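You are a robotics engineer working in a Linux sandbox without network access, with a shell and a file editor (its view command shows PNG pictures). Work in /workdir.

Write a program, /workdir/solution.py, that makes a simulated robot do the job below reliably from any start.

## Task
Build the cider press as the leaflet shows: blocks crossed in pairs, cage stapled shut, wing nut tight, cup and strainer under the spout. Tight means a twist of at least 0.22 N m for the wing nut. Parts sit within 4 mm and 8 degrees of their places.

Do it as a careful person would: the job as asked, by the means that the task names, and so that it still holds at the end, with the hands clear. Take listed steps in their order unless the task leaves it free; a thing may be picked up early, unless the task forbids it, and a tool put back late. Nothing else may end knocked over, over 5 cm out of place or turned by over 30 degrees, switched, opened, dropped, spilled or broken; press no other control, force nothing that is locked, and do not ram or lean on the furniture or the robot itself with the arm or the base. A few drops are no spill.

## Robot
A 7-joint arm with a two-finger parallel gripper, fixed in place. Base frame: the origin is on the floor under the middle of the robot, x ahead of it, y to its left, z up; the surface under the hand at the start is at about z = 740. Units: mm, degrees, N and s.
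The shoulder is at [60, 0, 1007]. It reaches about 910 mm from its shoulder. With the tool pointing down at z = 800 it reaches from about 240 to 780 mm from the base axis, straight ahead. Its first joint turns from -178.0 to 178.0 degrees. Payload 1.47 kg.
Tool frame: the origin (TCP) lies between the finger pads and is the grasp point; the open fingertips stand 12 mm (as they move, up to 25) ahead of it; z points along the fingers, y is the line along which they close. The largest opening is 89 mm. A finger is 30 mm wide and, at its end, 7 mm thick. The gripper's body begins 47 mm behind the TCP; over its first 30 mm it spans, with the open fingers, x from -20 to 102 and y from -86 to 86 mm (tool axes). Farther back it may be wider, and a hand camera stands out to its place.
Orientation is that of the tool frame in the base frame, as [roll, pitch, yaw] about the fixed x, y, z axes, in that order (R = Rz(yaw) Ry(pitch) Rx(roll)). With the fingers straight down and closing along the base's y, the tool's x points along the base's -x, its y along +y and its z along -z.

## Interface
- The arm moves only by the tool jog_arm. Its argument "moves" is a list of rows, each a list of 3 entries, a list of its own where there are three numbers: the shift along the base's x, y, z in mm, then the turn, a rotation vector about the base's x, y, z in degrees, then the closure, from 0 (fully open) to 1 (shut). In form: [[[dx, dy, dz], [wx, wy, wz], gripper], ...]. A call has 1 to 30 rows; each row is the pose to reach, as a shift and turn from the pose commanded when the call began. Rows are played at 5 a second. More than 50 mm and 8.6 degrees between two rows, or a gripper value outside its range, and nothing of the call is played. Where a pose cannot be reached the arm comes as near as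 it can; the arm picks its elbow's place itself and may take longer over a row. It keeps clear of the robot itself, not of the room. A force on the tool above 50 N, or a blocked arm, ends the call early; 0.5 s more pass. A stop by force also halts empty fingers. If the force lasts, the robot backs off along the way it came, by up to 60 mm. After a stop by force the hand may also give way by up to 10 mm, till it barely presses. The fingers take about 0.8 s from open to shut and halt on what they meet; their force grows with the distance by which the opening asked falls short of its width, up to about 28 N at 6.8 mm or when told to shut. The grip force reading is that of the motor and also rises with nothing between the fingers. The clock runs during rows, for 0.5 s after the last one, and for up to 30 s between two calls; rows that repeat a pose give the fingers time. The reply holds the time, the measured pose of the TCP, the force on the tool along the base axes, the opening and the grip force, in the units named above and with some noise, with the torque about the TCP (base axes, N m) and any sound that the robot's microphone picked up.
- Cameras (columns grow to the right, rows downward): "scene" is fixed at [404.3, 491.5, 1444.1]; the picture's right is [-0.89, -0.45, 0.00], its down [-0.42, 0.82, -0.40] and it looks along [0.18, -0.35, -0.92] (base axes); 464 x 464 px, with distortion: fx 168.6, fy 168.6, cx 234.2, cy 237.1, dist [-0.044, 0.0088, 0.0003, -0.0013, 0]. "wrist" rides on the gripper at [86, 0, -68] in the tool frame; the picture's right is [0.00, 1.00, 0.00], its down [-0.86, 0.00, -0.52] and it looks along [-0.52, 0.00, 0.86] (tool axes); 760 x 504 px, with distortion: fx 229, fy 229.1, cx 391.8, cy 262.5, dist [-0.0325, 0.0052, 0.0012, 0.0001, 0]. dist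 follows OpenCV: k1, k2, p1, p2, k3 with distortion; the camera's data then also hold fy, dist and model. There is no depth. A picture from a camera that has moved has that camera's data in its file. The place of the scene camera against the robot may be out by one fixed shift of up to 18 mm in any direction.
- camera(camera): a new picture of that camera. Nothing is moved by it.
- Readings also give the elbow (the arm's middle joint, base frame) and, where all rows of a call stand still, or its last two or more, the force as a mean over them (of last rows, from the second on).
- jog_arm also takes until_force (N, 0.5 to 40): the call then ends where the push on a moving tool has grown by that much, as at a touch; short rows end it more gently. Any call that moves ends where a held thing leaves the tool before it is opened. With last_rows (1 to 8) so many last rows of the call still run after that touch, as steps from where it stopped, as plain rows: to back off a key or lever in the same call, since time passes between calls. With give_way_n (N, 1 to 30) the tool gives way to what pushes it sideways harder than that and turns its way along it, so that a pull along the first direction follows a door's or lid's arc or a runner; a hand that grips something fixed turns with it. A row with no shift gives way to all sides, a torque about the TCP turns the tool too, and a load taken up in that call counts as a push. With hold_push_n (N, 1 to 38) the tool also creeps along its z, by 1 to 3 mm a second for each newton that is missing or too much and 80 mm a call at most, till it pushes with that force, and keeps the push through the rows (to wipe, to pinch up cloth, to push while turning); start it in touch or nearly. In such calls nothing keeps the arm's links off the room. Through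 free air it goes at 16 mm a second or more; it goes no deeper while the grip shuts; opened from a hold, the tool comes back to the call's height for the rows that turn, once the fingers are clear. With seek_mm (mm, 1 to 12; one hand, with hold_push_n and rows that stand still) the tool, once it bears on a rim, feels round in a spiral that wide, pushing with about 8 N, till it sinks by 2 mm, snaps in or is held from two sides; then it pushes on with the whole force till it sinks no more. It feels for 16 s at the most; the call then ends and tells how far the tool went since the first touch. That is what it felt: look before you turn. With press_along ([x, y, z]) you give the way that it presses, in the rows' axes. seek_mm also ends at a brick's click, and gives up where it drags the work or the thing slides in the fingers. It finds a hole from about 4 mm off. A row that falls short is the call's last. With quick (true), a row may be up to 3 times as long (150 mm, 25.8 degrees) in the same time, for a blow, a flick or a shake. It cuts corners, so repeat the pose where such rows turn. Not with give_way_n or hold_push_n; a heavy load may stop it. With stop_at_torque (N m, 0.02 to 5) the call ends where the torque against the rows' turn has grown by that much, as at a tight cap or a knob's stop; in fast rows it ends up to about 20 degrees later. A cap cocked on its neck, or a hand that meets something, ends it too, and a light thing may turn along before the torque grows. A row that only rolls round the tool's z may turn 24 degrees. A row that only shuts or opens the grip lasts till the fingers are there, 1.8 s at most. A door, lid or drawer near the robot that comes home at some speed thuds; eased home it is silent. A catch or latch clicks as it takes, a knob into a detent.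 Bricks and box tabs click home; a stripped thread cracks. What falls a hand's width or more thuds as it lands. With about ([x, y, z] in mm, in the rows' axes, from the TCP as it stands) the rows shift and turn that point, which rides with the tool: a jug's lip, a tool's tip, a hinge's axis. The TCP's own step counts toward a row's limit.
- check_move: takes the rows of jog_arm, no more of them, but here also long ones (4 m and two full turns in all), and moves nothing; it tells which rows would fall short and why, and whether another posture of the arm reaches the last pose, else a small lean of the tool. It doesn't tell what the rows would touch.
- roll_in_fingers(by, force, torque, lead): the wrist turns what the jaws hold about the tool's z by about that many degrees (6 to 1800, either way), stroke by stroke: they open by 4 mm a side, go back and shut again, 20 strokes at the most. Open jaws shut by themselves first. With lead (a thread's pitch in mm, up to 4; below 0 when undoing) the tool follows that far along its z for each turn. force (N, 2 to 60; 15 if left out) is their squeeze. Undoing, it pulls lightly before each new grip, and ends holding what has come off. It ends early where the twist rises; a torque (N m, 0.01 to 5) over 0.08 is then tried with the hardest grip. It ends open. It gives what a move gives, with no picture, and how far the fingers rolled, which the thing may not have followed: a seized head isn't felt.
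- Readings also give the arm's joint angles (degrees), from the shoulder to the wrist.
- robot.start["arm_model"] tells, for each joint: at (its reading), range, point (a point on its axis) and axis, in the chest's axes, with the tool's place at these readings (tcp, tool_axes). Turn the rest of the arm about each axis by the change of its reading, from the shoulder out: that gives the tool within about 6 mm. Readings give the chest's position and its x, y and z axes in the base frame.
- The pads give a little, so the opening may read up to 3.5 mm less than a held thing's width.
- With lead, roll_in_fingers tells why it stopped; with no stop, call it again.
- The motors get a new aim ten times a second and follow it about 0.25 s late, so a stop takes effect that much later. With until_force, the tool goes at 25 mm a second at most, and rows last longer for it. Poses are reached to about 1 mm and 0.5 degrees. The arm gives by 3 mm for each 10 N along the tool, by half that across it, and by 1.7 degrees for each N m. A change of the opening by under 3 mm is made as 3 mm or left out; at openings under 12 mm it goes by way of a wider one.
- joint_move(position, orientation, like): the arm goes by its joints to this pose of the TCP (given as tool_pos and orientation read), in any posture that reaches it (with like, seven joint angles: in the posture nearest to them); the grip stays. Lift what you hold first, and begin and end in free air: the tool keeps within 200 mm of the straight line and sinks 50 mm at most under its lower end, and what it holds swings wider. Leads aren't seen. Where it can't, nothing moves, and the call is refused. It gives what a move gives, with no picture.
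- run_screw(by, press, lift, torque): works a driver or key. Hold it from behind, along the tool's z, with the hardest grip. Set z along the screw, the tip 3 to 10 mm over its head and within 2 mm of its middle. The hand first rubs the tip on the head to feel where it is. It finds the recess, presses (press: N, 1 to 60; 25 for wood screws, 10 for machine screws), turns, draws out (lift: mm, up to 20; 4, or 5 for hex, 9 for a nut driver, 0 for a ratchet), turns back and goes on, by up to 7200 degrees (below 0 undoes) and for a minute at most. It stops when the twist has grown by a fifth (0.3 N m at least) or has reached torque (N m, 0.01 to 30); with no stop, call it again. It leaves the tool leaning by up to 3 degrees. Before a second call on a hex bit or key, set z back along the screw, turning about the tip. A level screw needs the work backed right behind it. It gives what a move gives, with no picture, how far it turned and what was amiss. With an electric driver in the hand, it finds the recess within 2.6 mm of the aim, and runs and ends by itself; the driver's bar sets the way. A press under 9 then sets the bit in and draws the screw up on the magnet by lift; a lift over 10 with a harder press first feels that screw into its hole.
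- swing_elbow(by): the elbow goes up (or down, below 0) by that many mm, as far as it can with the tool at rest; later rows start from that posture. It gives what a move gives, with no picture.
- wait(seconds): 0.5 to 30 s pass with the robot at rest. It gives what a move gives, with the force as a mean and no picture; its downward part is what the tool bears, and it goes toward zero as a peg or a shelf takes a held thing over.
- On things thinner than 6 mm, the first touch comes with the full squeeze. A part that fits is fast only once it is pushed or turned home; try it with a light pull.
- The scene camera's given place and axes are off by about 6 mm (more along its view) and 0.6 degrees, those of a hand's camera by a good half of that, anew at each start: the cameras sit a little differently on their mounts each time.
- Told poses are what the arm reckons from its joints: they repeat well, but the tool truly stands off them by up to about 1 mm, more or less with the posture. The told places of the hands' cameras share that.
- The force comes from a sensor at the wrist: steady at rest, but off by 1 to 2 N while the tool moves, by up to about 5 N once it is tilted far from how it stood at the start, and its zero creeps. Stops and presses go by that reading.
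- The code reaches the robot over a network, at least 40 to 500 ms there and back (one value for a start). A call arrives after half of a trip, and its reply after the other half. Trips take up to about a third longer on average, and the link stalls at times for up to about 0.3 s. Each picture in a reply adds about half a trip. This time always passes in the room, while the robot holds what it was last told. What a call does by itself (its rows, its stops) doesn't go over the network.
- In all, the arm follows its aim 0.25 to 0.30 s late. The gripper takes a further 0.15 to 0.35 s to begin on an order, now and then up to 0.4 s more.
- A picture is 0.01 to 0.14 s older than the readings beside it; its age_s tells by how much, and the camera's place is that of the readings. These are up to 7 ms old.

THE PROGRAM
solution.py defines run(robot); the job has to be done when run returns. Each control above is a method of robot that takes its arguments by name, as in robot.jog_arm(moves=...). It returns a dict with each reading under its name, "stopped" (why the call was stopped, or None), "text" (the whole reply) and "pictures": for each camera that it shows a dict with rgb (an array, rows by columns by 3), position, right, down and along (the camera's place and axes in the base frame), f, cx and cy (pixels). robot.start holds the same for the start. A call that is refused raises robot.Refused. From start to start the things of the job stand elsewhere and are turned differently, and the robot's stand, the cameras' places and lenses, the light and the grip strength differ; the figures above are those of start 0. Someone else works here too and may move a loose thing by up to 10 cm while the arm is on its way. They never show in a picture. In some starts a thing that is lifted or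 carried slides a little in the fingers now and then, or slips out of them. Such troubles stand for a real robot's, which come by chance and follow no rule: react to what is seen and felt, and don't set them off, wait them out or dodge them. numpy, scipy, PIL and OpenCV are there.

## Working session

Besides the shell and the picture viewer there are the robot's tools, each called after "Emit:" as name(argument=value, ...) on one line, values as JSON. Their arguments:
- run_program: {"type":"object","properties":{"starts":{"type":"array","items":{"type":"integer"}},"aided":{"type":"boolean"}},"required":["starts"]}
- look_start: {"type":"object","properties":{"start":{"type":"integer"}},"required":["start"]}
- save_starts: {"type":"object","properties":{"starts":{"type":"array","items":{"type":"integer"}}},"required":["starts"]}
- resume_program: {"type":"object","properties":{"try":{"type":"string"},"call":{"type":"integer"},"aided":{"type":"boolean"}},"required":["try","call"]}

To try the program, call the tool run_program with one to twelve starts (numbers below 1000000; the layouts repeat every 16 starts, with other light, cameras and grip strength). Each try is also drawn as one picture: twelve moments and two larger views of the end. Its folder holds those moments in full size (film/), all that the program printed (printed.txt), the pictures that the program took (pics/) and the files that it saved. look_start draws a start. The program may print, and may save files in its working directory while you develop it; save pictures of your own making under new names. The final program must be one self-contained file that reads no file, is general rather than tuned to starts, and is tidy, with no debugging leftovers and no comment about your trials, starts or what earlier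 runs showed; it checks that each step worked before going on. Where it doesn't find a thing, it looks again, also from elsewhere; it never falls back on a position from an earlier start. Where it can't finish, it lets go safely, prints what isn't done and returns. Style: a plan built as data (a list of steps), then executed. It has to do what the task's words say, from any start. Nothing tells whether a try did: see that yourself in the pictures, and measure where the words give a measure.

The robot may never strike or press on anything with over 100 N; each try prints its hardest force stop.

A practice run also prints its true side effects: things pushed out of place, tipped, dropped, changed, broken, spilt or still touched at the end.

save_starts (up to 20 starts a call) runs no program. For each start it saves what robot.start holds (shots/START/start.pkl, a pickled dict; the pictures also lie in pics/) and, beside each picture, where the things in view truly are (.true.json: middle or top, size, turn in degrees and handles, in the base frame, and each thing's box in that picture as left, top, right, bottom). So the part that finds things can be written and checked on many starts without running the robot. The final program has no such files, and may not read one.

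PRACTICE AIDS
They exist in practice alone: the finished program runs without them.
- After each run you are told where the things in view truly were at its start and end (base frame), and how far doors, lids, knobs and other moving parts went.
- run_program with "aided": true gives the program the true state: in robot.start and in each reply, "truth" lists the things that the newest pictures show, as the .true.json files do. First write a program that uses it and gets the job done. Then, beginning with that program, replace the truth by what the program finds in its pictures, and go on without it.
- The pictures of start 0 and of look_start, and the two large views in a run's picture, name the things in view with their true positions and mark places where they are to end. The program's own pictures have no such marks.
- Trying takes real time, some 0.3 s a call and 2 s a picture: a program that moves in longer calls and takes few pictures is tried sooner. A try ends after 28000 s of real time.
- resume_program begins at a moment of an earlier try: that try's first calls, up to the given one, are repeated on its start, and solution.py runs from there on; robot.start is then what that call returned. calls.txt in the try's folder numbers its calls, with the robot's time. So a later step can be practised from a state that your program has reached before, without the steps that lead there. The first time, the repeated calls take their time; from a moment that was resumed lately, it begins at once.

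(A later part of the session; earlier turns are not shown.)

```bash
cd /workdir && cat src/40_arm.py src/55_steps.py
```

```text
# ------------------------------------------------------------------- the arm

class Setback(Exception):
    """A try went wrong in a way that another try may mend."""


class Slip(Setback):
    """What the fingers held has left them."""


def pose_of(reading):
    pose = shift(*reading["tool_pos"])
    pose[:3, :3] = Rotation.from_euler("xyz", reading["orientation"], degrees=True).as_matrix()
    return pose


class Joints:
    """The arm's kinematics, for many postures at a time."""

    def __init__(self, start):
        model = start["arm_model"]
        chest = shift(*start["chest position"])
        chest[:3, :3] = Rotation.from_matrix(np.array(start["chest axes"], float).T).as_matrix()
        self.at, self.limits = np.array(model["at"], float), np.array(model["range"], float)
        self.points, self.axes = apply(chest, model["point"]), unit(np.array(model["axis"]) @ chest[:3, :3].T)
        self.tool = shift(*model["tcp"])
        self.tool[:3, :3] = Rotation.from_matrix(np.array(model["tool_axes"], float).T).as_matrix()
        self.tool = chest @ self.tool
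        self.shoulder = self.points[0]

    def forward(self, angles):
        """The tool's poses, and a point on and the direction of each joint's axis."""
        chain = np.tile(np.eye(4), (len(angles), 1, 1))
        points, axes = np.zeros((2, len(angles), 7, 3))
        for joint, (point, axis) in enumerate(zip(self.points, self.axes)):
            points[:, joint] = chain[:, :3, :3] @ point + chain[:, :3, 3]
            axes[:, joint] = chain[:, :3, :3] @ axis
            link = np.tile(np.eye(4), (len(angles), 1, 1))
            link[:, :3, :3] = Rotation.from_rotvec(np.outer(angles[:, joint] - self.at[joint], axis),
                                                   degrees=True).as_matrix()
            link[:, :3, 3] = point - link[:, :3, :3] @ point
            chain = chain @ link
        return chain @ self.tool, points, axes

    def solve(self, poses, near=None):
        """Postures for these poses, with the elbow up or near given ones, and which of them reach."""
        poses = np.asarray(poses)
        out = poses[:, :3, 3] - self.shoulder
        heading = np.degrees(np.arctan2(out[:, 1], out[:, 0]))
        angles = np.tile([0.0, 15, 0, 100, 0, 65, 0], (len(poses), 1))
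        angles[:, 0] = heading
        angles[:, 6] = wrap(heading - np.degrees(np.arctan2(-poses[:, 0, 1], poses[:, 1, 1])) - 180)
        if near is not None:
            angles = np.array(near, float)
        low, high = self.limits[:, 0] + 4, self.limits[:, 1] - 4
        low[3], low[6], high[6] = 34.0, -400.0, 400.0
        freedom = np.array([1, 1, 0.04, 1, 1, 1, 1])
        for _ in range(30):
            tools, points, axes = self.forward(angles)
            spin = Rotation.from_matrix(poses[:, :3, :3] @ tools[:, :3, :3].transpose(0, 2, 1)).as_rotvec()
            miss = np.c_[poses[:, :3, 3] - tools[:, :3, 3], 300 * spin]
            if np.abs(miss).max() < 0.05:
                break
            rates = np.concatenate([np.cross(axes, tools[:, None, :3, 3] - points), 300 * axes], 2) * freedom[:, None]
            pull = np.linalg.solve(rates.transpose(0, 2, 1) @ rates + 30 * np.eye(6), miss[..., None])
            step = np.degrees((rates @ pull)[..., 0]) * freedom
            angles = np.clip(angles + step * np.minimum(1, 25 / (np.abs(step).max(1, keepdims=True) + 1e-9)), low, high)
        if near is None:
            angles[:, 6] = wrap(angles[:, 6])
        return angles, (np.abs(miss).max(1) < 0.6) & (np.abs(angles[:, 6]) < self.limits[6, 1] - 10)

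    @staticmethod
    def strain(angles):
        """How awkward postures are: stretched, folded, the elbow far back, the wrist far round or nearly straight."""
        def beyond(value, limit, scale):
            return (np.maximum(value - limit, 0) / scale) ** 2
        return (beyond(-angles[:, 3], -50, 10) + beyond(angles[:, 3], 160, 8) + beyond(np.abs(angles[:, 6]), 110, 40)
                + beyond(np.abs(angles[:, 4]), 35, 30) + beyond(np.abs(angles[:, 2]), 3, 10)
                + beyond(-angles[:, 1], 34, 3) * (angles[:, 0] < -12))

    def links(self, angles):
        """Points along forearm and wrist; the links lie within 55 mm of them."""
        _, points, axes = self.forward(angles)
        elbow, wrist, flange = points[:, 3], points[:, 5], points[:, 6]
        behind = wrist - 200 * axes[:, 4]
        spine = [elbow, (elbow + behind) / 2, *(behind + (wrist - behind) * share for share in (0, 0.25, 0.5, 0.75, 1)),
                 flange - 50 * axes[:, 6], flange - 110 * axes[:, 6]]
        return np.stack(spine, 1)


class Arm:
    """Moves the robot and takes the hand camera's pictures. Its poses are those that agree with the camera's data."""

    def __init__(self, robot):
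        self.robot, self.reading, self.joints = robot, robot.start, Joints(robot.start)
        self.closure, self.aim = 0.0, pose_of(robot.start)
        self.mount = self.told_mount = inverse(self.aim) @ told_camera(robot.start["pictures"]["wrist"])
        self.offset = np.zeros(3)       # from the tool's place as it is read to that by the last picture's data
        self.sightings = []             # the tool's axes and that offset, picture by picture
        self.least_gap = -np.inf        # while the fingers hold something they stay wider than this

    @property
    def pose(self):
        return shift(*self.offset) @ pose_of(self.reading)

    @property
    def gap(self):
        return self.reading["finger_gap"]

    @property
    def angles(self):
        return np.array(self.reading["joint angles"], float)

    @property
    def twist(self):
        """The torque against a clockwise turn of the tool, seen from above."""
        return self.reading["torque"][2]

    def view_of(self, picture):
        tool = told_camera(picture) @ inverse(self.told_mount)
        self.offset = tool[:3, 3] - self.reading["tool_pos"]
        self.sightings.append((tool[:3, :3], self.offset))
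        return View(picture, tool, self.mount, self.gap)

    def look(self):
        return self.view_of(self.robot.camera(camera="wrist")["pictures"]["wrist"])

    def centre_tool(self, views):
        """Counts the part of the offset that turns with the tool as a part of the camera's place on it."""
        rows = np.vstack([np.c_[axes, np.eye(3)] for axes, _ in self.sightings] + [0.5 * np.eye(6)[2]])
        error = np.linalg.lstsq(rows, np.append([offset for _, offset in self.sightings], 0), rcond=None)[0][:3]
        self.mount, self.told_mount = shift(*error) @ self.mount, shift(*error) @ self.told_mount
        self.offset, self.sightings = self.offset - self.pose[:3, :3] @ error, []
        for view in views:
            view.tool, view.mount = view.tool @ shift(*-error), self.mount

    def rebase(self):
        """Reckons the next moves from where the tool is, not from where it was sent."""
        self.aim = self.pose

    def arrived(self, reading, goal):
        """Takes in the reply to a move, and tells whether the tool is at its goal."""
        self.reading = reading
        there = not reading["stopped"] and apart(goal, self.pose)[0] < 8
        self.aim = goal if there else self.pose
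        if self.gap < self.least_gap:
            self.least_gap = -np.inf
            raise Slip("it slipped out of the fingers")
        return there

    def follow(self, poses, **guards):
        """Plays poses as rows. Tells whether all of them were played."""
        for first in range(0, len(poses), 30):
            batch = poses[first:first + 30]
            rows = [[*(part.tolist() for part in between(self.aim, pose)), self.closure] for pose in batch]
            if not self.arrived(self.robot.jog_arm(moves=rows, **guards), batch[-1]):
                return False
        return True

    def line(self, *goals, step=35.0, settle=1, **guards):
        """Goes straight from goal to goal, in rows of that length, and stays at the last for some rows."""
        poses = [pose for leg in zip((self.aim, *goals), goals) for pose in steps_to(*leg, step, 7.0)]
        return self.follow(poses + poses[-1:] * settle, **guards)

    def roll(self, angle, step, rise=0.0, **guards):
        """Turns the upright tool about itself, in rows of that angle. Tells whether all of them were played."""
        count = int(np.ceil(abs(angle) / step))
        return self.follow([moved(self.aim, rise * share * UP, angle * share * UP)
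                            for share in np.arange(1, count + 1) / count], **guards)

    def swing(self, pose, angles=None):
        """Goes to a pose by the joints. Tells whether it got there."""
        angles = self.joints.solve([pose])[0][0] if angles is None else angles
        orientation = Rotation.from_matrix(pose[:3, :3]).as_euler("xyz", degrees=True)
        try:
            reading = self.robot.joint_move(position=(pose[:3, 3] - self.offset).tolist(),
                                            orientation=orientation.tolist(), like=angles.tolist())
        except self.robot.Refused:
            return False
        return self.arrived(reading, pose)

    def raise_elbow(self):
        """Brings the elbow back up if it has wandered to one side."""
        if abs(self.angles[2]) > 12:
            with suppress(self.robot.Refused):
                self.arrived(self.robot.swing_elbow(by=60), self.aim)

    def open(self, gap):
        self.least_gap, self.closure = -np.inf, float(np.clip((89.6 - gap) / 90.0, 0, 1))
        self.follow([self.aim] * 2)

    def shut(self, width):
        """Shuts the jaws, and tells whether they hold something of that width."""
        self.closure = 1.0
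        self.follow([self.aim] * 3)
        holding = width - 5 < self.gap < width + 4
        self.least_gap = max(self.gap - 6, self.gap / 2) if holding else -np.inf
        return holding


# ------------------------------------------------------------------ the plan

@dataclass(eq=False)
class Step:
    """One part and its place in the press's frame. Offsets of the approach are in the part's own axes."""
    name: str
    kind: Kind
    pose: np.ndarray
    period: float
    approach: tuple = ()
    action: str = "install"


def over_spindle(height):
    return ((0, 0, SPINDLE_TOP + 14 - height),)


PLAN = [
    Step("look round", PRESS, shift(), 360, action="prepare"),
    Step("drain disc", DISC, shift(z=FLOOR), 0, over_spindle(FLOOR)),
    *(Step(f"half-moon board {number}", MOON, turn(z=angle) @ shift(0.5, 0, FLOOR + 10), 360, ((4, 0, 35), (4, 0, 3)))
      for number, angle in ((1, 180), (2, 0))),
    *(Step(f"block {2 * layer + number}", BLOCK, turn(z=90 * layer) @ shift(0, y, FLOOR + 36 + 20 * layer), 180, ((0, 0, 28),))
      for layer in range(3) for number, y in ((1, 28), (2, -28))),
    *(Step(f"cage half {number}", CAGE, turn(z=angle) @ shift(z=FLOOR), 360, ((75, 0, 35), (5, 0, 35), (5, 0, 3), (0, 0, 3)))
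      for number, angle in ((1, 180), (2, 0))),
    *(Step(f"staple {number}", STAPLE, shift(0, y, FLOOR + LUG_TOP), 180, ((0, 0, LEG + 12),))
      for number, y in ((1, LUG_Y), (2, -LUG_Y))),
    Step("pressure plate", PLATE, shift(z=FLOOR + 96), 0, over_spindle(FLOOR + 96)),
    Step("washer", WASHER, shift(z=FLOOR + 114), 0, over_spindle(FLOOR + 114)),
    Step("wing nut", NUT, shift(z=NUT_START), 0, over_spindle(NUT_START)),
    Step("wing nut tight", NUT, shift(z=NUT_SEAT), 0, action="tighten"),
    Step("cup", CUP, shift(CUP_X, 0, BOARD), 360, ((32, 0, 40), (32, 0, 12), (2, 0, 12), (2, 0, 2))),
    Step("strainer", STRAINER, shift(CUP_X, 0, BOARD + 47), 0, ((32, 0, 30), (32, 0, 12), (0, 0, 12))),
]
```

```bash
cd /workdir && cat src/50_plan.py
```

```text
# ------------------------------------------------------------ planning moves

SAFE_HEIGHT = TABLE + SPINDLE_TOP + 65      # what swings across the table keeps above this
CARRY_HEIGHT = TABLE + 42                   # a load is carried no higher than this, where nothing stands in its way


@dataclass(eq=False)
class Place:
    """Where a thing is to go.

    supports: the things that fix the place; find: gives its pose from theirs.
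    period: the turn about the vertical that leaves the thing as good as before.
    approach: offsets, in the place's axes, by which the thing comes in.
    drop: how far above the place it is let go; slack: how far short of that a touch may stop it.
    """
    supports: list
    find: object
    period: float
    approach: tuple = ((0, 0, STANDOFF),)
    drop: float = 0.0
    slack: float = 6.0
    lying: np.ndarray = field(default_factory=shift)
    most_lean: float = 90.0

    @classmethod
    def on_table(cls, spot, period, lying, drop):
        return cls([], lambda: spot, period, drop=drop, slack=np.inf, lying=inverse(lying))

    def pose(self, angle):
        return self.find() @ turn(z=angle) @ inverse(self.lying)

    def offsets(self):
        return tuple(self.find()[:3, :3] @ offset for offset in self.approach)

    def way_out(self):
        return tuple(offset + self.drop * UP for offset in self.offsets()) if self.supports else ()

    def way(self, angle, grip):
        """The tool's poses by which it brings a thing here, last the one in which it lets go."""
        contact = moved(self.pose(angle) @ grip.pose, self.drop * UP)
        return along_fingers(contact) if grip.axial and not self.supports else way_to(contact, self.offsets())


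@dataclass(eq=False)
class Visit:
    """The tool's way down to a thing or a place, its climb from there to a safe height, and the posture up there."""
    way: list
    angle: float = 0.0
    cost: float = np.inf
    climb: list = None
    posture: np.ndarray = None


@dataclass(eq=False)
class Transfer:
    grip: Grip
    take: Visit
    put: Visit
    place: Place

    @property
    def cost(self):
        return self.grip.cost + self.take.cost + self.put.cost


def angles_of(period):
    return np.arange(0.0, 360.0, period or 30.0)


def way_to(contact, offsets):
    return [moved(contact, offset) for offset in offsets] + [contact]


def along_fingers(contact):
    return way_to(contact, [-1.5 * STANDOFF * contact[:3, 2]])


def empty_handed(way):
    """A way without its shifts along the closing line, so that open jaws keep clear of what lies between them."""
    contact, closing = way[-1], way[-1][:3, 1]
    offsets = [pose[:3, 3] - contact[:3, 3] for pose in way[:-1]]
    return way_to(contact, [offset - closing * (offset @ closing) for offset in offsets])


def ways_to_grip(pose, grip, way_out):
    """The tool comes by the way out of a tight place; else straight down or, if it leans far, along its fingers."""
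    contact = spun(pose @ grip.pose, grip.skew, apply(pose, grip.point))
    if grip.axial:
        return [along_fingers(contact)]
    if way_out or contact[2, 2] < -0.85:
        return [way_to(contact, way_out or [STANDOFF * UP])]
    return [way_to(contact, [STANDOFF * UP]), along_fingers(contact)]


def penalty(room, least, ample):
    return np.inf if room < least else 4 * (max(ample - room, 0) / (ample - least)) ** 2


def first_few(grips, least, cost, limit, count=5):
    """The first few grips, by their least cost, whose whole cost is under a limit."""
    grips = [grip for grip in sorted(grips, key=least) if least(grip) < limit]
    return list(islice((grip for grip in grips if grip.cost + cost(grip) < min(limit, least(grip) + 6)), count))


class Relief:
    """The heights that points have to keep to pass over things, with the wider a berth the less sure their places."""
    CELL, COUNT = 8.0, 400

    def __init__(self, things):
        self.heights = np.full((self.COUNT, self.COUNT), CARRY_HEIGHT, np.float32)
        for thing in things:
            points, tops = apply(thing.pose, thing.kind.shape.skin), np.zeros_like(self.heights)
            np.maximum.at(tops, self.cells(points), points[:, 2] + 20)
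            berth = 3 if thing.built else 5 if thing.sure else 13
            disc = cv2.getStructuringElement(cv2.MORPH_ELLIPSE, (2 * berth + 1,) * 2)
            self.heights = np.maximum(self.heights, cv2.dilate(tops, disc))

    def cells(self, points):
        return tuple(np.clip((points[:, :2] / self.CELL + self.COUNT / 2).astype(int), 0, self.COUNT - 1).T)

    def lift(self, points):
        """How far these points have to be raised together."""
        return (self.heights[self.cells(points)] - points[:, 2]).max()


class Planner:
    """Chooses grips and ways that the arm can follow without touching anything."""

    def __init__(self, joints, scene, fixed_camera):
        self.joints, self.scene, self.fixed_camera = joints, scene, np.array(fixed_camera, float)
        self.pedestal = Shape().drum(80, -300, 90), shift(*joints.shoulder)

    # ways

    def hand_cost(self, pose, gap, bodies):
        pads, rest = (apply(pose, points) for points in hand_skin(gap))
        if pads[:, 2].min() < TABLE + 1:
            return np.inf
        return max(penalty(min(clearance(rest, bodies, 12), rest[:, 2].min() - TABLE), 3, 12),
                   penalty(clearance(pads, bodies, 4), 1, 4))

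    def arm_cost(self, postures, bodies):
        links = self.joints.links(postures).reshape(-1, 3)
        return (self.joints.strain(postures).max() + penalty(clearance(links, bodies, 90), 55, 90)
                + penalty(np.linalg.norm(links - self.fixed_camera, axis=1).min(), 115, 170))

    def allows(self, poses, near, gap, bodies):
        """Whether the arm, in postures near these, can take its hand through these poses."""
        postures, reached = self.joints.solve(poses, np.broadcast_to(near, (len(poses), 7)))
        return (reached.all() and self.arm_cost(postures, bodies) < np.inf
                and all(self.hand_cost(pose, gap, bodies) < np.inf for pose in poses))

    def climbs(self, near, hang):
        """Ways from a pose up to a safe height: straight up for a part of it, then drawn in toward the shoulder."""
        wrist, rise = near[:3, 3] - WRIST * near[:3, 2] - self.joints.shoulder, SAFE_HEIGHT + hang - near[2, 3]
        out, reach, rise = unit(wrist * (1, 1, 0)), np.linalg.norm(wrist[:2]), max(rise, 0) * UP
        radii = sorted({np.clip(reach, *span) for span in ((240, 540), (310, 450), (310, 360))}, reverse=True)
        if reach > 600:     # hardly farther in than keeps the arm's stretch the same
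            radii.append(np.sqrt(wrist @ wrist - (wrist + rise)[2] ** 2) - 20)
        for radius in radii:
            for share in (0.25, 0.0, 0.6) if radius != reach else (0.0,):
                yield [near, moved(near, share * rise), moved(near, rise + out * (radius - reach))]

    def complete(self, visit, posture, thing, grip, gap):
        """Gives a visit its start on high and its whole cost; the cost is infinite where it can't be made."""
        bodies = self.scene.bodies(thing) + [self.pedestal]
        load = apply(inverse(grip.pose), thing.kind.shape.corners)
        contact, near, low = visit.way[-1], visit.way[0], 0.0
        visit.cost = np.inf
        for pose in [near, *steps_to(near, visit.way[1], 20, 90), *visit.way[2:]][::-1]:
            low = max(low, self.hand_cost(pose, gap, bodies))
            if low == np.inf:
                return visit
        for climb in self.climbs(near, max(25.0, contact[2, 3] - apply(contact, load)[:, 2].min())):
            poses = [pose for leg in zip(climb, climb[1:]) for pose in steps_to(*leg, 45, 90)]
            postures, reached = self.joints.solve([contact, near, *poses], [posture] * (len(poses) + 2))
            total, high = low + self.arm_cost(postures, bodies) if reached.all() else np.inf, 0.0
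            for pose in poses[:-1]:
                if total + high < visit.cost:
                    high = max(high, self.hand_cost(pose, gap, bodies) - low,
                               penalty(clearance(apply(pose, load), bodies, 15), 3, 15))
            if total + high < visit.cost:
                visit.cost, visit.climb, visit.posture = total + high, climb[1:], postures[-1]
            if visit.cost < low + self.joints.strain(posture[None])[0] + 1:
                break
        return visit

    def way_up(self, pose, posture, thing, grip):
        """The climb to a safe height from a pose in the open."""
        visit = self.complete(Visit([pose, pose]), posture, thing, grip, grip.width)
        return visit.climb or [moved(pose, max(SAFE_HEIGHT + 70 - pose[2, 3], 0) * UP)]

    def track(self, ends, bulge):
        """Poses a stride apart between two postures, by the joints but bent away from the shoulder, and rough postures."""
        postures = np.linspace(*ends, 300)
        poses = self.joints.forward(postures)[0]
        outward = unit(poses[:, :2, 3] - self.joints.shoulder[:2])
        poses[:, :2, 3] += bulge * outward * np.sin(np.linspace(0, np.pi, len(poses)))[:, None]
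        lengths = np.linalg.norm(np.diff(poses[:, :2, 3], axis=0), axis=1)
        angles = Rotation.from_matrix(poses[1:, :3, :3] @ poses[:-1, :3, :3].transpose(0, 2, 1)).magnitude()
        strides = np.cumsum(np.maximum(lengths / 22, np.degrees(angles) / 5.5)).astype(int)
        chosen = [0, *np.nonzero(np.diff(strides))[0] + 1, -1]
        return poses[chosen], postures[chosen]

    def lift_track(self, poses, postures, needs, bodies):
        """Raises a track in place, by gentle slopes, to the heights that it needs and till the arm's links pass too."""
        slopes = 30 * np.maximum(np.abs(np.arange(len(poses)) - np.arange(len(poses))[:, None]) - 1, 0)
        for _ in range(8):
            poses[:, 2, 3] = (needs - slopes).max(1)
            postures[:], reached = self.joints.solve(poses, postures)
            close = np.array([clearance(links, bodies, 70) < 70 for links in self.joints.links(postures)])
            if not (close.any() and reached.all()):
                break
            needs[close] = poses[close, 2, 3] + 25

    def route(self, start, posture, visit, thing, grip):
        """Poses that carry a load low and over the table, up to one straight above a visit's way; none if there are none."""
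        end, best, least = visit.way[0], [], np.inf
        ends = self.joints.solve([start, end], [posture, visit.posture])[0]
        bodies, load = self.scene.bodies(thing) + [self.pedestal], apply(inverse(grip.pose), thing.kind.shape.skin)
        relief = Relief(other for other in self.scene.things if other is not thing and other.kind is not WALL)
        points = np.vstack([load, *hand_skin(grip.width)])

        def risk(heights):
            middles = poses[:, :3, 3] + poses[:, :3, :3] @ load.mean(0)
            return np.sum(heights - TABLE + 300 * ~self.scene.on_table(middles, 40))

        for bulge in (0, -60, 60, -130, 130, 220):
            poses, postures = self.track(ends, bulge)
            needs = poses[:, 2, 3] + [relief.lift(apply(pose, points)) for pose in poses]
            needs[[0, -1]] = np.maximum(needs[[0, -1]], (start[2, 3], end[2, 3]))
            if risk(needs) < least:
                self.lift_track(poses, postures, needs, bodies)
                rise, fall = steps_to(start, poses[0], 20, 90), steps_to(poses[-1], end, 20, 90)[:-1]
                near = np.vstack([postures[[0] * len(rise)], postures[1:], postures[[-1] * len(fall)]])
                if (risk(poses[:, 2, 3]) < least and self.allows([*rise, *poses[1:], *fall], near, grip.width, bodies)
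                        and all(clearance(apply(pose, load), bodies, 2) >= 2 for pose in rise + fall)):
                    best, least = [*rise, *poses[1:]], risk(poses[:, 2, 3])
        return best

    # grips

    def offers(self, grips, angles, ways_of):
        """For each grip the visits whose last pose the arm reaches, with their postures, the easiest first."""
        ways = [(grip, angle, way) for grip in grips for angle in angles for way in ways_of(grip, angle)]
        offers = {grip: [] for grip in grips}
        if ways:
            postures, reached = self.joints.solve([way[-1] for _, _, way in ways])
            strains = self.joints.strain(postures)
            for index in np.argsort(strains, kind="stable"):
                grip, angle, way = ways[index]
                if reached[index]:
                    offers[grip].append((Visit(way, angle, strains[index]), postures[index]))
        return offers

    def best_visit(self, offers, thing, grip, gap):
        best = Visit([])
        for visit, posture in offers:
            if visit.cost + 0.3 < best.cost:
                best = min(best, self.complete(visit, posture, thing, grip, gap), key=lambda visit: visit.cost)
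        return best

    def takes(self, thing, pose, grips, way_out=()):
        """A function that gives a grip's best visit to a thing, and the least that each grip's may cost."""
        stance = thing.kind.stance_at(pose)
        offers = self.offers(grips, angles_of(stance.period), lambda grip, angle: ways_to_grip(
            pose @ inverse(stance.pose) @ turn(z=angle) @ stance.pose, grip, way_out))
        return (lru_cache(None)(lambda grip: self.best_visit(offers[grip], thing, grip, grip.opening)),
                {grip: found[0][0].cost if found else np.inf for grip, found in offers.items()})

    def puts(self, thing, place, grips):
        """The same for visits to a place."""
        offers = self.offers(grips, angles_of(place.period), lambda grip, angle: [place.way(angle, grip)])
        for found in offers.values():
            if found and -found[0][0].way[-1][2, 2] < np.cos(np.radians(place.most_lean)):
                found.clear()
        return (lru_cache(None)(lambda grip: self.best_visit(offers[grip], thing, grip, grip.release)),
                {grip: found[0][0].cost if found else np.inf for grip, found in offers.items()})

    @staticmethod
    def cheapest(takes, puts, place, limit=np.inf):
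        """The cheapest transfer by one grip, or None if there is none under the limit."""
        (take, take_least), (put, put_least), best = takes, puts, None
        least = {grip: grip.cost + take_least[grip] + put_least[grip] for grip in take_least if grip in put_least}
        for grip in sorted(least, key=least.get):
            if least[grip] >= limit:
                break
            if grip.cost + take_least[grip] + put(grip).cost < limit:
                transfer = Transfer(grip, take(grip), put(grip), place)
                if transfer.cost < limit:
                    best, limit = transfer, transfer.cost
        return best

    def free_spots(self, thing):
        """The roomiest spots within easy reach, amid the things on the table."""
        bodies, shape = self.scene.bodies(thing), thing.kind.shape
        spots = np.vstack([arc(radius, count=73) for radius in (380, 450, 520, 590)]) + self.joints.shoulder[:2]
        spots = at_height(spots, TABLE)
        spots = spots[self.scene.on_table(spots, 110)]
        room = np.array([clearance(spot + np.outer((5, 50, 100), UP), bodies, 160) for spot in spots])
        merit = room - np.linalg.norm(spots - thing.pose[:3, 3], axis=1) / 10
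        chosen = []
        for index in np.argsort(-merit):
            if room[index] > np.linalg.norm(shape.half[:2]) + 15 and all(
                    np.linalg.norm(spots[index] - spot) > 90 for spot in chosen):
                chosen.append(spots[index])
        return [shift(*spot) for spot in chosen[:4]]

    def free_places(self, thing):
        """Places on the table for a thing as it stands or, if it has toppled, in its next stance."""
        stance = thing.stance
        return [Place.on_table(spot, 0, (stance.then or stance).pose, stance.drop) for spot in self.free_spots(thing)]

    def transfer(self, thing, places):
        """The next transfer that brings a thing toward one of these places: straight there, or to a better spot."""
        stance = thing.stance
        grips = [grip for grip in stance.grips if grip not in thing.failed]
        straight = [grip for grip in stance.grips if not grip.skew]
        takes = self.takes(thing, thing.pose, grips, thing.way_out)
        puts = {place: self.puts(thing, place, straight) for place in places}

        def onward(takes, limit):
            found = (self.cheapest(takes, puts[place], place, limit) for place in places)
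            return min(filter(None, found), key=lambda transfer: transfer.cost, default=None)

        best = onward(takes, np.inf)
        limit = best.cost - 7 if best else np.inf
        first_grips = first_few(grips, lambda grip: grip.cost + takes[1][grip], lambda grip: takes[0](grip).cost, limit)
        from_above = [grip for grip in straight if (stance.pose @ grip.pose)[2, 2] < -0.5]
        last_grips = [grip for put, least in puts.values() for grip in
                      first_few(from_above, lambda grip: grip.cost + least[grip], lambda grip: put(grip).cost, limit)]
        for spot in self.free_spots(thing) if first_grips and last_grips else []:
            for angle in np.arange(0, stance.period or 1, 30):
                place = Place.on_table(spot @ turn(z=angle), stance.period, stance.pose, stance.drop)
                second = onward(self.takes(thing, place.pose(0), list(dict.fromkeys(last_grips))), limit)
                first = second and self.cheapest(takes, self.puts(thing, place, first_grips), place, limit - second.cost)
                if first:
                    best, limit = first, first.cost + second.cost
        return best

    def set_down(self, thing, grip):
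        """A transfer of what is in the hand to a free spot: level if that can be, else as it hangs from an upright tool."""
        hanging = thing.kind.shape.laid(tool_down(0) @ inverse(grip.pose))
        fall = max(1.0, tip_of(grip.width) + 3 - (hanging @ grip.pose)[2, 3])
        for (lying, drop), spot in product(((thing.kind.stances[0].pose, 0), (hanging, fall)), self.free_spots(thing)):
            place = Place.on_table(spot, 0, lying, drop)
            visit = self.puts(thing, place, [grip])[0](grip)
            if visit.cost < np.inf:
                return Transfer(grip, visit, visit, place)
        return None
```

```bash
cd /workdir && cat src/60_build.py
```

```text
# ------------------------------------------------------------- doing the job

SEEN = 0.4          # the least support at which a close view bears a thing out
TIGHT = 0.4         # N m
MOST_TRIES = 20     # transfers and setbacks in one step
NUDGES = ((0, 0), (0, 0), (-2, 0), (2, 0), (0, 1.6), (0, -1.6), (-4, 0), (4, 0))    # across and along the closing line
SWEEPS = ((0, 0.8), (-15, 0.8), (15, 0.68), (-7, 0.8), (7, 0.68), (-22, 0.8), (22, 0.68))   # turn aside, least merit


def error_of(thing, goal):
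    """How far, and by what angle, a thing is off its goal; a round thing may be turned any way."""
    by = thing.middle - apply(goal, thing.kind.shape.middle)
    spin = between(goal, thing.pose)[1]
    if thing.kind is NUT:       # it may meet the thread a little higher or lower
        by[2] /= 2
    return np.linalg.norm(by), np.linalg.norm(spin if thing.kind.period else spin[:2])


class Builder:
    def __init__(self, robot):
        self.arm, self.scene = Arm(robot), Scene()
        self.planner = Planner(self.arm.joints, self.scene, robot.start["pictures"]["scene"]["position"])
        self.first_view = self.arm.view_of(robot.start["pictures"]["wrist"])
        self.trail = []                     # the tool's way back to a safe height, from the top down
        self.sweeps = cycle(SWEEPS)
        self.press = self.just_seen = None
        self.load, self.slid = None, False  # the thing in the hand, and whether it has slid there
        self.anchor = self.grip = None      # how it has been held since it last slid, and what the last look made of that

    # getting about

    def over(self, heading, radius, lean):
        """A pose at a safe height, by its heading and distance from the shoulder, with the camera outward."""
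        return (shift(*self.arm.joints.shoulder[:2]) @ turn(z=heading) @ shift(radius, 0, SAFE_HEIGHT + 35)
                @ tool_down(0, lean))

    def heading_of(self, point):
        x, y = (point - self.arm.joints.shoulder)[:2]
        return np.degrees(np.arctan2(y, x)), np.hypot(x, y)

    def travel(self, pose, posture=None):
        """Swings at a safe height to a pose up there, if need be by way of poses in easier reach."""
        self.withdraw()
        if self.arm.swing(pose, posture):
            return
        for end in (self.arm.pose, pose):
            self.arm.swing(moved(self.over(self.heading_of(end[:3, 3])[0], 400, 0), 70 * UP))
            if self.arm.swing(pose, posture):
                return
        heading, radius = self.heading_of(pose[:3, 3] - WRIST * pose[:3, 2])
        halt = moved(pose, apply(turn(z=heading), (400 - radius, 0, 20)))
        if not (self.arm.swing(halt) and self.arm.line(pose)):
            raise Setback("the arm finds no way there")

    def descend(self, poses):
        """Goes down by these poses; the last 70 mm slowly, and no farther than to a touch."""
        self.trail = (self.trail or [self.arm.aim]) + poses
        path = [pose for leg in zip([self.arm.aim, *poses], poses) for pose in steps_to(*leg, 5, 1)]
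        fast, slow = path[:-14][::-7][::-1], path[-14:] + path[-1:]
        if not (self.arm.follow(fast) and self.arm.follow(slow, until_force=10)):
            raise Setback("the arm was held up on its way down")

    def withdraw(self):
        """Goes back up to a safe height."""
        if self.trail:
            top, *lower = self.trail
            above = [pose for pose in lower[::-1] if pose[2, 3] > self.arm.pose[2, 3] + 1]
            if not self.arm.line(*above, top, settle=0):
                self.arm.line(moved(self.arm.pose, 30 * UP), top, step=15, settle=0)
            self.trail = []

    # looking

    def look_from(self, poses):
        views = []
        for pose in poses:
            with suppress(Setback):
                self.travel(pose)
                views.append(self.arm.look())
        return views

    def round_press(self, angles):
        """Poses from which the camera faces the tray, by the tool's heading and lean."""
        tray, heading = apply(self.press.pose, FLOOR * UP), self.heading_of(self.press.pose[:3, 3])[0]
        return [shift(*tray) @ tool_down(heading + yaw, lean) @ shift(10, 0, -250) for yaw, lean in angles]

    def find_press(self):
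        """Finds the press, and with its help where the camera truly sits on the hand."""
        self.scene.things.clear()
        views = [self.first_view]
        for heading in (0, 45, -45, 90, -90, None):
            self.scene.search(views[-1:], shift(400, 0, TABLE), (400, 650), [PRESS])
            if self.scene.things or heading is None:
                break
            views += self.look_from([self.over(heading, 400, -12)])
        if not self.scene.things:
            raise Setback("the press is nowhere to be seen")
        self.press = press = self.scene.things[0]
        views = self.look_from(self.round_press(((0, -22), (100, 20), (100, -22), (0, 15), (-100, -22), (-100, 20))))
        if len(views) < 3:
            raise Setback("the arm finds no way round the press")
        self.arm.centre_tool(views)
        pose, mount, support = calibrate(PRESS.shape, level(moved(press.pose, (TABLE - press.pose[2, 3]) * UP)), views)
        if support < 0.5:
            raise Setback("the press isn't seen clearly")
        press.pose, press.built, self.arm.mount = pose, True, mount
        self.scene.frame = level(moved(pose, (TABLE - pose[2, 3]) * UP))
        self.scene.things.append(Thing(WALL, self.scene.frame, built=True))

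    def survey(self):
        """Looks over the whole table for the things whose places aren't known, each time from elsewhere."""
        aside, least = next(self.sweeps)
        ahead = yaw_of(self.press.pose) + 90 + aside
        views = self.look_from([self.over(ahead + side, 500, -28) for side in (-60, -30, 0, 30, 60)]
                               + [self.over(ahead + side, 340, -8) for side in (55, 0, -55)])
        self.scene.search(views, self.scene.frame @ shift(*TABLE_TOP.mean(0)), np.ptp(TABLE_TOP, axis=0) / 2 + 40,
                          least=least)

    def prepare(self, step):
        self.find_press()
        for _ in range(3):
            if any(len(self.scene.of(kind)) < kind.count for kind in KINDS):
                self.survey()
        for leaflet in self.scene.of(LEAFLET):
            leaflet.built = True
        return True

    def find_again(self, thing):
        """Makes sure where a thing and its neighbours are now; looks from elsewhere if it has gone."""
        views, self.just_seen = [], thing
        if thing.fallen:
            self.withdraw()
            self.arm.open(OPEN)
        for aside, nearer in ((0, 70), (18, 0), (-18, 140)):
            heading, radius = self.heading_of(thing.middle)
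            pose = self.over(heading + aside, np.clip(radius - nearer, 340, 540), np.interp(radius, (200, 850), (-4, -26)))
            for view in self.look_from([pose]):
                views.append(view)
                self.scene.update(view, thing.middle)
                if thing.sure and self.scene.best_views(thing.kind, thing.pose, [view], thing):
                    return
        self.scene.search(views, shift(*thing.middle[:2], TABLE), (300, 300), [thing.kind])
        if not thing.sure:
            self.survey()
        if not thing.sure:
            thing.fallen = True
            raise Setback(f"the {thing.kind.name} isn't to be found")

    def lose(self, thing):
        """Notes that a thing has left the hand, and may lie in any way somewhere under it."""
        self.load = self.grip = None
        thing.pose, thing.way_out = shift(*self.arm.pose[:2, 3], TABLE), ()
        thing.sure, thing.fallen, thing.falls = False, True, thing.falls + 1

    def refit(self, thing, view, leeway):
        """Fits a thing, which may have been shifted and turned, to a close view. Tells whether the view bears it out."""
        pose, support = locate(thing.kind.shape, thing.pose, view, leeway, self.scene.bodies(thing), thing.kind.period)
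        if support > SEEN:
            thing.pose = pose
        return support > SEEN

    def refit_supports(self, place, view):
        """Brings up to date the things that fix a place."""
        for support in place.supports:
            leeway = (1, 1, 0.5, 0.05, 0.05, 0.2) if support is self.press else (3, 3, 0.7, 0.3, 0.3, 3)
            pose, share = fit(support.kind.shape, support.pose, [view], leeway, self.scene.bodies(support))
            support.pose = pose if share > 0.45 else support.pose

    def refit_load(self):
        """Looks how the thing sits in the hand now; a slide counts if it shows from a little higher too. Gives the view."""
        thing, anchor = self.load, self.anchor
        for second_look in (False, True):
            if second_look:
                self.arm.line(moved(self.arm.aim, 12 * UP), step=5, until_force=8)
            view = self.arm.look()
            thing.pose, slid = locate_held(thing.kind.shape, view.tool @ inverse(anchor.pose), anchor.point, view,
                                           self.scene.bodies(thing))
            self.grip = replace(anchor, pose=inverse(thing.pose) @ view.tool)
            if not slid:
                return view
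        self.anchor, self.slid = self.grip, True
        return view

    def refit_released(self, thing, goal, view, may_catch):
        """Fits a thing that has been let go: as it would settle at its goal or, if it may have caught, as it was held."""
        shape, others = thing.kind.shape, self.scene.bodies(thing)
        by, spin = between(goal @ shift(*shape.middle), thing.pose @ shift(*shape.middle))
        settled = spun(moved(goal, by * (1, 1, 0)), spin[2], apply(goal, shape.middle) + by)
        pose, support = locate(shape, settled, view, (3, 3, 0.5, 0.3, 0.3, 4), others, thing.kind.period, 0.25)
        if may_catch and support < 0.72:
            caught, merit = locate(shape, thing.pose, view, (3, 3, 3, 4, 4, 4), others, thing.kind.period, 0.25)
            if merit > support + 0.12 and apply(caught, shape.middle)[2] > apply(goal, shape.middle)[2] + 1:
                pose, support = caught, merit
        thing.pose = pose
        return support > SEEN

    # carrying

    def grasp(self, thing, grip, way):
        """Goes in along a way, takes hold of a thing and brings it back out."""
        self.arm.rebase()
        inward = empty_handed(way)
        self.arm.line(*inward, step=5, until_force=8)
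        if apart(self.arm.pose, way[-1])[0] > 3:
            self.arm.line(inward[0], step=12, settle=0)
            raise Setback("the fingers met something")
        holding = self.arm.shut(grip.width)
        if thing.kind is BLOCK and thing.falls and abs(self.arm.gap + grip.width - sum(BLOCK_SIDES)) < 0.7:
            quarter = turn(x=90 if grip.width == BLOCK_SIDES[0] else -90)     # it lies on its other side
            thing.pose, holding = thing.pose @ shift(z=10) @ quarter @ shift(z=-10), False
        if not holding:
            self.arm.open(grip.opening if not thing.way_out else grip.release)
            self.arm.line(*inward[-2::-1], step=12, settle=0)
            raise Setback(f"the grip on the {thing.kind.name} failed")
        self.load, self.slid, self.anchor, self.grip = thing, False, grip, grip
        self.arm.line(*way[-2::-1], step=12, settle=0)

    def take(self, thing, transfer):
        grip, visit, place, expected = transfer.grip, transfer.take, transfer.place, thing.pose
        self.travel(visit.climb[-1], visit.posture)
        self.arm.open(grip.opening)
        thing.failed += (grip,)
        self.descend([visit.climb[0], visit.way[0]])
        thing.sure = self.refit(thing, self.arm.look(), (4, 4, 6 if thing.kind is WASHER else 1, 0.5, 0.5, 4))
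        distance, angle = error_of(thing, expected)
        if not thing.sure or distance > 7 or angle > 10:
            thing.failed = thing.failed[:-1] if thing.sure else thing.failed
            thing.fallen = not thing.sure and thing.falls > 0
            raise Setback(f"the {thing.kind.name} isn't where it was seen")
        thing.haunts = (thing.pose, thing.way_out), (place.pose(transfer.put.angle), place.way_out())
        correction = between(visit.way[-1], thing.pose @ inverse(expected) @ visit.way[-1])
        self.grasp(thing, grip, [moved(pose, *correction) for pose in visit.way])
        thing.failed = ()

    def skim(self, route):
        """Follows a low route with the load. Tells whether it came to the end."""
        try:
            for first in range(0, len(route), 15):
                if not self.arm.follow(route[first:first + 15]):
                    return False
                self.arm.raise_elbow()
            return True
        finally:
            self.trail = self.planner.way_up(self.arm.pose, self.arm.angles, self.load, self.grip)[::-1]

    def carry(self, transfer):
        """Brings the load to the start of its way into a place: low over the table if that can be, else high."""
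        visit = transfer.put
        route = self.planner.route(self.arm.aim, self.arm.angles, visit, self.load, self.grip)
        low = bool(route) and self.skim(route)
        if not low:
            self.travel(visit.climb[-1], visit.posture)
        self.trail = visit.climb[::-1]
        self.refit_load()
        near = self.way_in(transfer)[0]
        self.descend([near] if low else [moved(visit.climb[0], *between(visit.way[0], near)), near])

    def way_in(self, transfer):
        """The way to a transfer's place for the thing as it now sits in the hand."""
        thing, grip, place = self.load, self.grip, transfer.place
        way = place.way(transfer.put.angle, grip)
        if self.slid and ((thing.kind is STAPLE and place.supports) or not self.planner.allows(
                way, transfer.put.posture, grip.release, self.scene.bodies(thing))):
            raise Setback(f"the {thing.kind.name} has slid too far in the fingers")
        return way

    def lower(self, transfer):
        """Lowers the load into its place. Where it meets something on the way, lifts it and looks again."""
        slack = transfer.place.slack
        for count, (across, along) in enumerate(NUDGES):
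            if self.slid and count >= 4:
                break
            view = self.refit_load()
            self.refit_supports(transfer.place, view)
            closing = view.tool[:3, 1]
            way = [moved(pose, along * closing + across * np.cross(closing, UP)) for pose in self.way_in(transfer)]
            self.arm.rebase()
            self.arm.line(way[0], step=5)
            self.arm.line(*way[1:], step=5, until_force=8)
            short = between(way[-1], self.arm.pose)[0]
            if np.linalg.norm(short[:2]) < slack / 2 and short[2] < slack:
                return way
            self.arm.line(*(pose for pose in way[::-1] if pose[2, 3] > self.arm.pose[2, 3] - 1), step=10, settle=2)
        raise Setback(f"the {self.load.kind.name} doesn't go into its place")

    def let_go(self, transfer, way):
        """Opens the jaws, backs out and looks where the thing has come to rest, unless it was let fall on the table."""
        thing, grip, place = self.load, self.grip, transfer.place
        thing.pose, thing.way_out = moved(self.arm.pose @ inverse(grip.pose), -place.drop * UP), place.way_out()
        self.just_seen, self.load, self.grip = thing, None, None
        self.arm.open(grip.release)
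        self.arm.line(*empty_handed(way[:-1] + [self.arm.aim])[-2::-1], step=15, settle=2)
        if place.drop and not place.supports:
            thing.haunts = ((thing.pose, ()),)
            return self.lose(thing)
        view = self.arm.look()
        if not self.refit_released(thing, place.pose(transfer.put.angle), view, bool(place.supports)):
            self.lose(thing)
            raise Setback(f"the {thing.kind.name} isn't where it was put")
        self.refit_supports(place, view)

    def put(self, transfer, exact=False):
        """Puts the load in a transfer's place; if that has to be exact, sets it right while it is a little off."""
        thing, place = self.load, transfer.place
        self.carry(transfer)
        for most_distance, most_angle in ((2.2, 5), (2.8, 6), (3.4, 7)):
            self.let_go(transfer, self.lower(transfer))
            distance, angle = error_of(thing, place.pose(transfer.put.angle))
            if not exact or (distance < most_distance and angle < most_angle):
                return self.withdraw()
            if distance > 12 or angle > 15:
                break
            self.grasp(thing, transfer.grip, way_to(thing.pose @ transfer.grip.pose, place.offsets()))
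        raise Setback(f"the {thing.kind.name} is off its place")

    def put_aside(self):
        """Frees the hand of a load that couldn't be put in its place."""
        transfer = self.planner.set_down(self.load, self.grip)
        if not transfer:
            raise Setback(f"there is no room to set the {self.load.kind.name} down")
        self.put(transfer)

    def make_room(self, thing):
        """Moves a loose part away from a thing that it hems in."""
        parts = [other for other in self.scene.things
                 if other is not thing and other.kind.grips and other.sure and not other.built]
        gaps = {other: clearance(apply(other.pose, other.kind.shape.skin), [thing.body], 90) for other in parts}
        for other in sorted(parts, key=gaps.get):
            transfer = gaps[other] < 90 and self.planner.transfer(other, self.planner.free_places(other))
            if transfer:
                self.take(other, transfer)
                return self.put(transfer)

    def retire(self):
        """Leaves the hand empty and clear of the work. A load that is left is lowered till it touches, and let go."""
        if self.load:
            top = self.arm.pose
            with suppress(Slip):
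                self.arm.line(moved(top, (TABLE - top[2, 3]) * UP), step=5, until_force=6)
            self.arm.open(self.grip.release)
            self.arm.line(top)
        self.withdraw()

    # the steps

    def place_of(self, step):
        if step.kind is STAPLE:
            halves = [half for half in self.scene.of(CAGE) if half.built]

            def between_lugs():
                nominal = self.press.pose @ step.pose
                lugs = np.vstack([apply(half.pose, LUGS) for half in halves])
                a, b = lugs[np.argsort(np.linalg.norm(lugs - nominal[:3, 3], axis=1))[:2]]
                x, y, _ = (b - a) @ nominal[:3, :3]
                return shift(*(a + b) / 2) @ turn(z=yaw_of(nominal) + np.degrees(np.arctan(y / x)))
            return Place(halves, between_lugs, step.period, step.approach, slack=12, lying=LYING)
        if step.kind is STRAINER:
            cup = self.scene.of(CUP)[0]
            return Place([cup], lambda: shift(*cup.pose[:3, 3] + 47 * UP) @ turn(z=yaw_of(self.press.pose)), 0, step.approach)
        return Place([self.press], lambda: self.press.pose @ step.pose, step.period, step.approach,
                     most_lean=15 if step.kind is NUT else 90)

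    def places_for(self, thing, goal):
        """Where a thing may go next: upright if it has toppled, a lying staple into its rest, or else to its goal."""
        if thing.stance.then:
            return self.planner.free_places(thing)
        if thing.kind is STAPLE and thing.pose[2, 2] > 0.7:
            rest = self.choose(REST)
            return [Place([rest], lambda x=x: level(rest.pose) @ shift(x, 0, REST_TOP) @ turn(z=90), 180,
                          ((0, 0, LEG - 2),), drop=14, lying=LYING, most_lean=58) for x in (24, -24)]
        return [goal]

    def choose(self, kind):
        """The loose thing of a kind to go for: one that has been set down near its place or has fallen, else the handiest."""
        if all(thing.built for thing in self.scene.of(kind)):
            self.survey()
        loose = [thing for thing in self.scene.of(kind) if not thing.built]
        if not loose:
            raise Setback(f"no {kind.name} is to be found")
        return min(loose, key=lambda thing: (not thing.way_out, thing.setbacks // 3, not thing.falls,
                                             abs(self.heading_of(thing.middle)[1] - 480)))

    def install(self, step):
        """Makes one transfer toward a part's place. Tells whether the part is now there."""
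        for thing in self.scene.things:
            if thing.fallen:
                self.find_again(thing)
        thing, goal = self.choose(step.kind), self.place_of(step)
        try:
            if step.kind is STAPLE and thing.pose[2, 2] > 0.7:
                self.find_again(self.choose(REST))
            if thing is not self.just_seen or not thing.sure:
                self.find_again(thing)
            self.just_seen = None
            transfer = self.planner.transfer(thing, self.places_for(thing, goal))
            if not transfer:
                if not thing.failed:
                    self.make_room(thing)
                thing.failed = ()
                raise Setback(f"there is no safe grip on the {thing.kind.name}")
            self.take(thing, transfer)
            self.put(transfer, exact=transfer.place is goal)
        except Setback:
            thing.setbacks += 1
            raise
        thing.built = transfer.place is goal
        return thing.built

    def hub_grip(self, nut, heading):
        """The upright tool's pose on the nut's hub, across its wings, from which a clockwise stroke can start."""
        yaw = heading - 45 + (yaw_of(nut.pose) - heading + 45) % 180
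        return shift(*self.press.pose[:2, 3], nut.pose[2, 3]) @ turn(z=yaw) @ NUT.grips[0].pose

    def tighten(self, step):
        """Turns the nut down by half turns, and then by small steps until the twist is enough."""
        nut, heading = self.scene.of(NUT)[0], self.heading_of(self.press.pose[:3, 3])[0]
        seat, idle = apply(self.press.pose, step.pose[:3, 3])[2], []
        start = self.hub_grip(nut, heading)
        self.travel(moved(start, (SAFE_HEIGHT + 25 - start[2, 3]) * UP))
        self.arm.open(76)
        self.descend([moved(start, 30 * UP)])
        for _ in range(20):
            if not self.refit(nut, self.arm.look(), (1, 1, 3, 2, 2, 4)):
                raise Setback("the wing nut isn't seen on the spindle")
            start, left = self.hub_grip(nut, heading), nut.pose[2, 3] - seat
            self.arm.rebase()
            self.arm.roll(wrap(yaw_of(start) - heading) - wrap(yaw_of(self.arm.aim) - heading), 22)
            self.arm.line(start, step=5, until_force=10)
            idle.append(self.arm.twist)
            if not self.arm.shut(NUT.grips[0].width):
                self.arm.open(76)
                raise Setback("the grip on the wing nut failed")
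            self.arm.least_gap = -np.inf
            stroke = wrap(yaw_of(start) - heading) + 95
            free = self.arm.roll(-stroke, 22 if left > 3 else 10, -PITCH * stroke / 360, stop_at_torque=0.15)
            tight = not free and self.wring(np.mean(idle))
            nut.pose = level(self.arm.pose @ inverse(NUT.grips[0].pose))
            self.arm.open(76)
            if tight:
                self.refit(nut, self.arm.look(), (1, 1, 3, 2, 2, 4))
                self.withdraw()
                print(f"the wing nut is tight, {nut.pose[2, 3] - seat:.1f} mm from the height that the leaflet gives it")
                return True
        raise Setback("the wing nut doesn't come tight")

    def wring(self, idle):
        """Turns on by small steps, through the hub's slip in the jaws, and tells whether the twist has come to be enough."""
        for _ in range(18):
            self.arm.roll(-3.5, 2)
            if self.arm.twist - idle > TIGHT:
                return True
        return False

    def do(self, step):
        """Carries a step out, and mends what goes wrong on the way. Tells whether it is done."""
        for _ in range(MOST_TRIES):
            try:
                if self.load:
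                    self.put_aside()
                elif getattr(self, step.action)(step):
                    return True
            except Setback as setback:
                print(f"{step.name}: {setback}")
                if isinstance(setback, Slip):
                    self.lose(self.load)
        return False


def run(robot):
    builder = Builder(robot)
    left = list(dropwhile(builder.do, PLAN))
    builder.retire()
    print("not done: " + ", ".join(step.name for step in left) if left else "the cider press is built")
```

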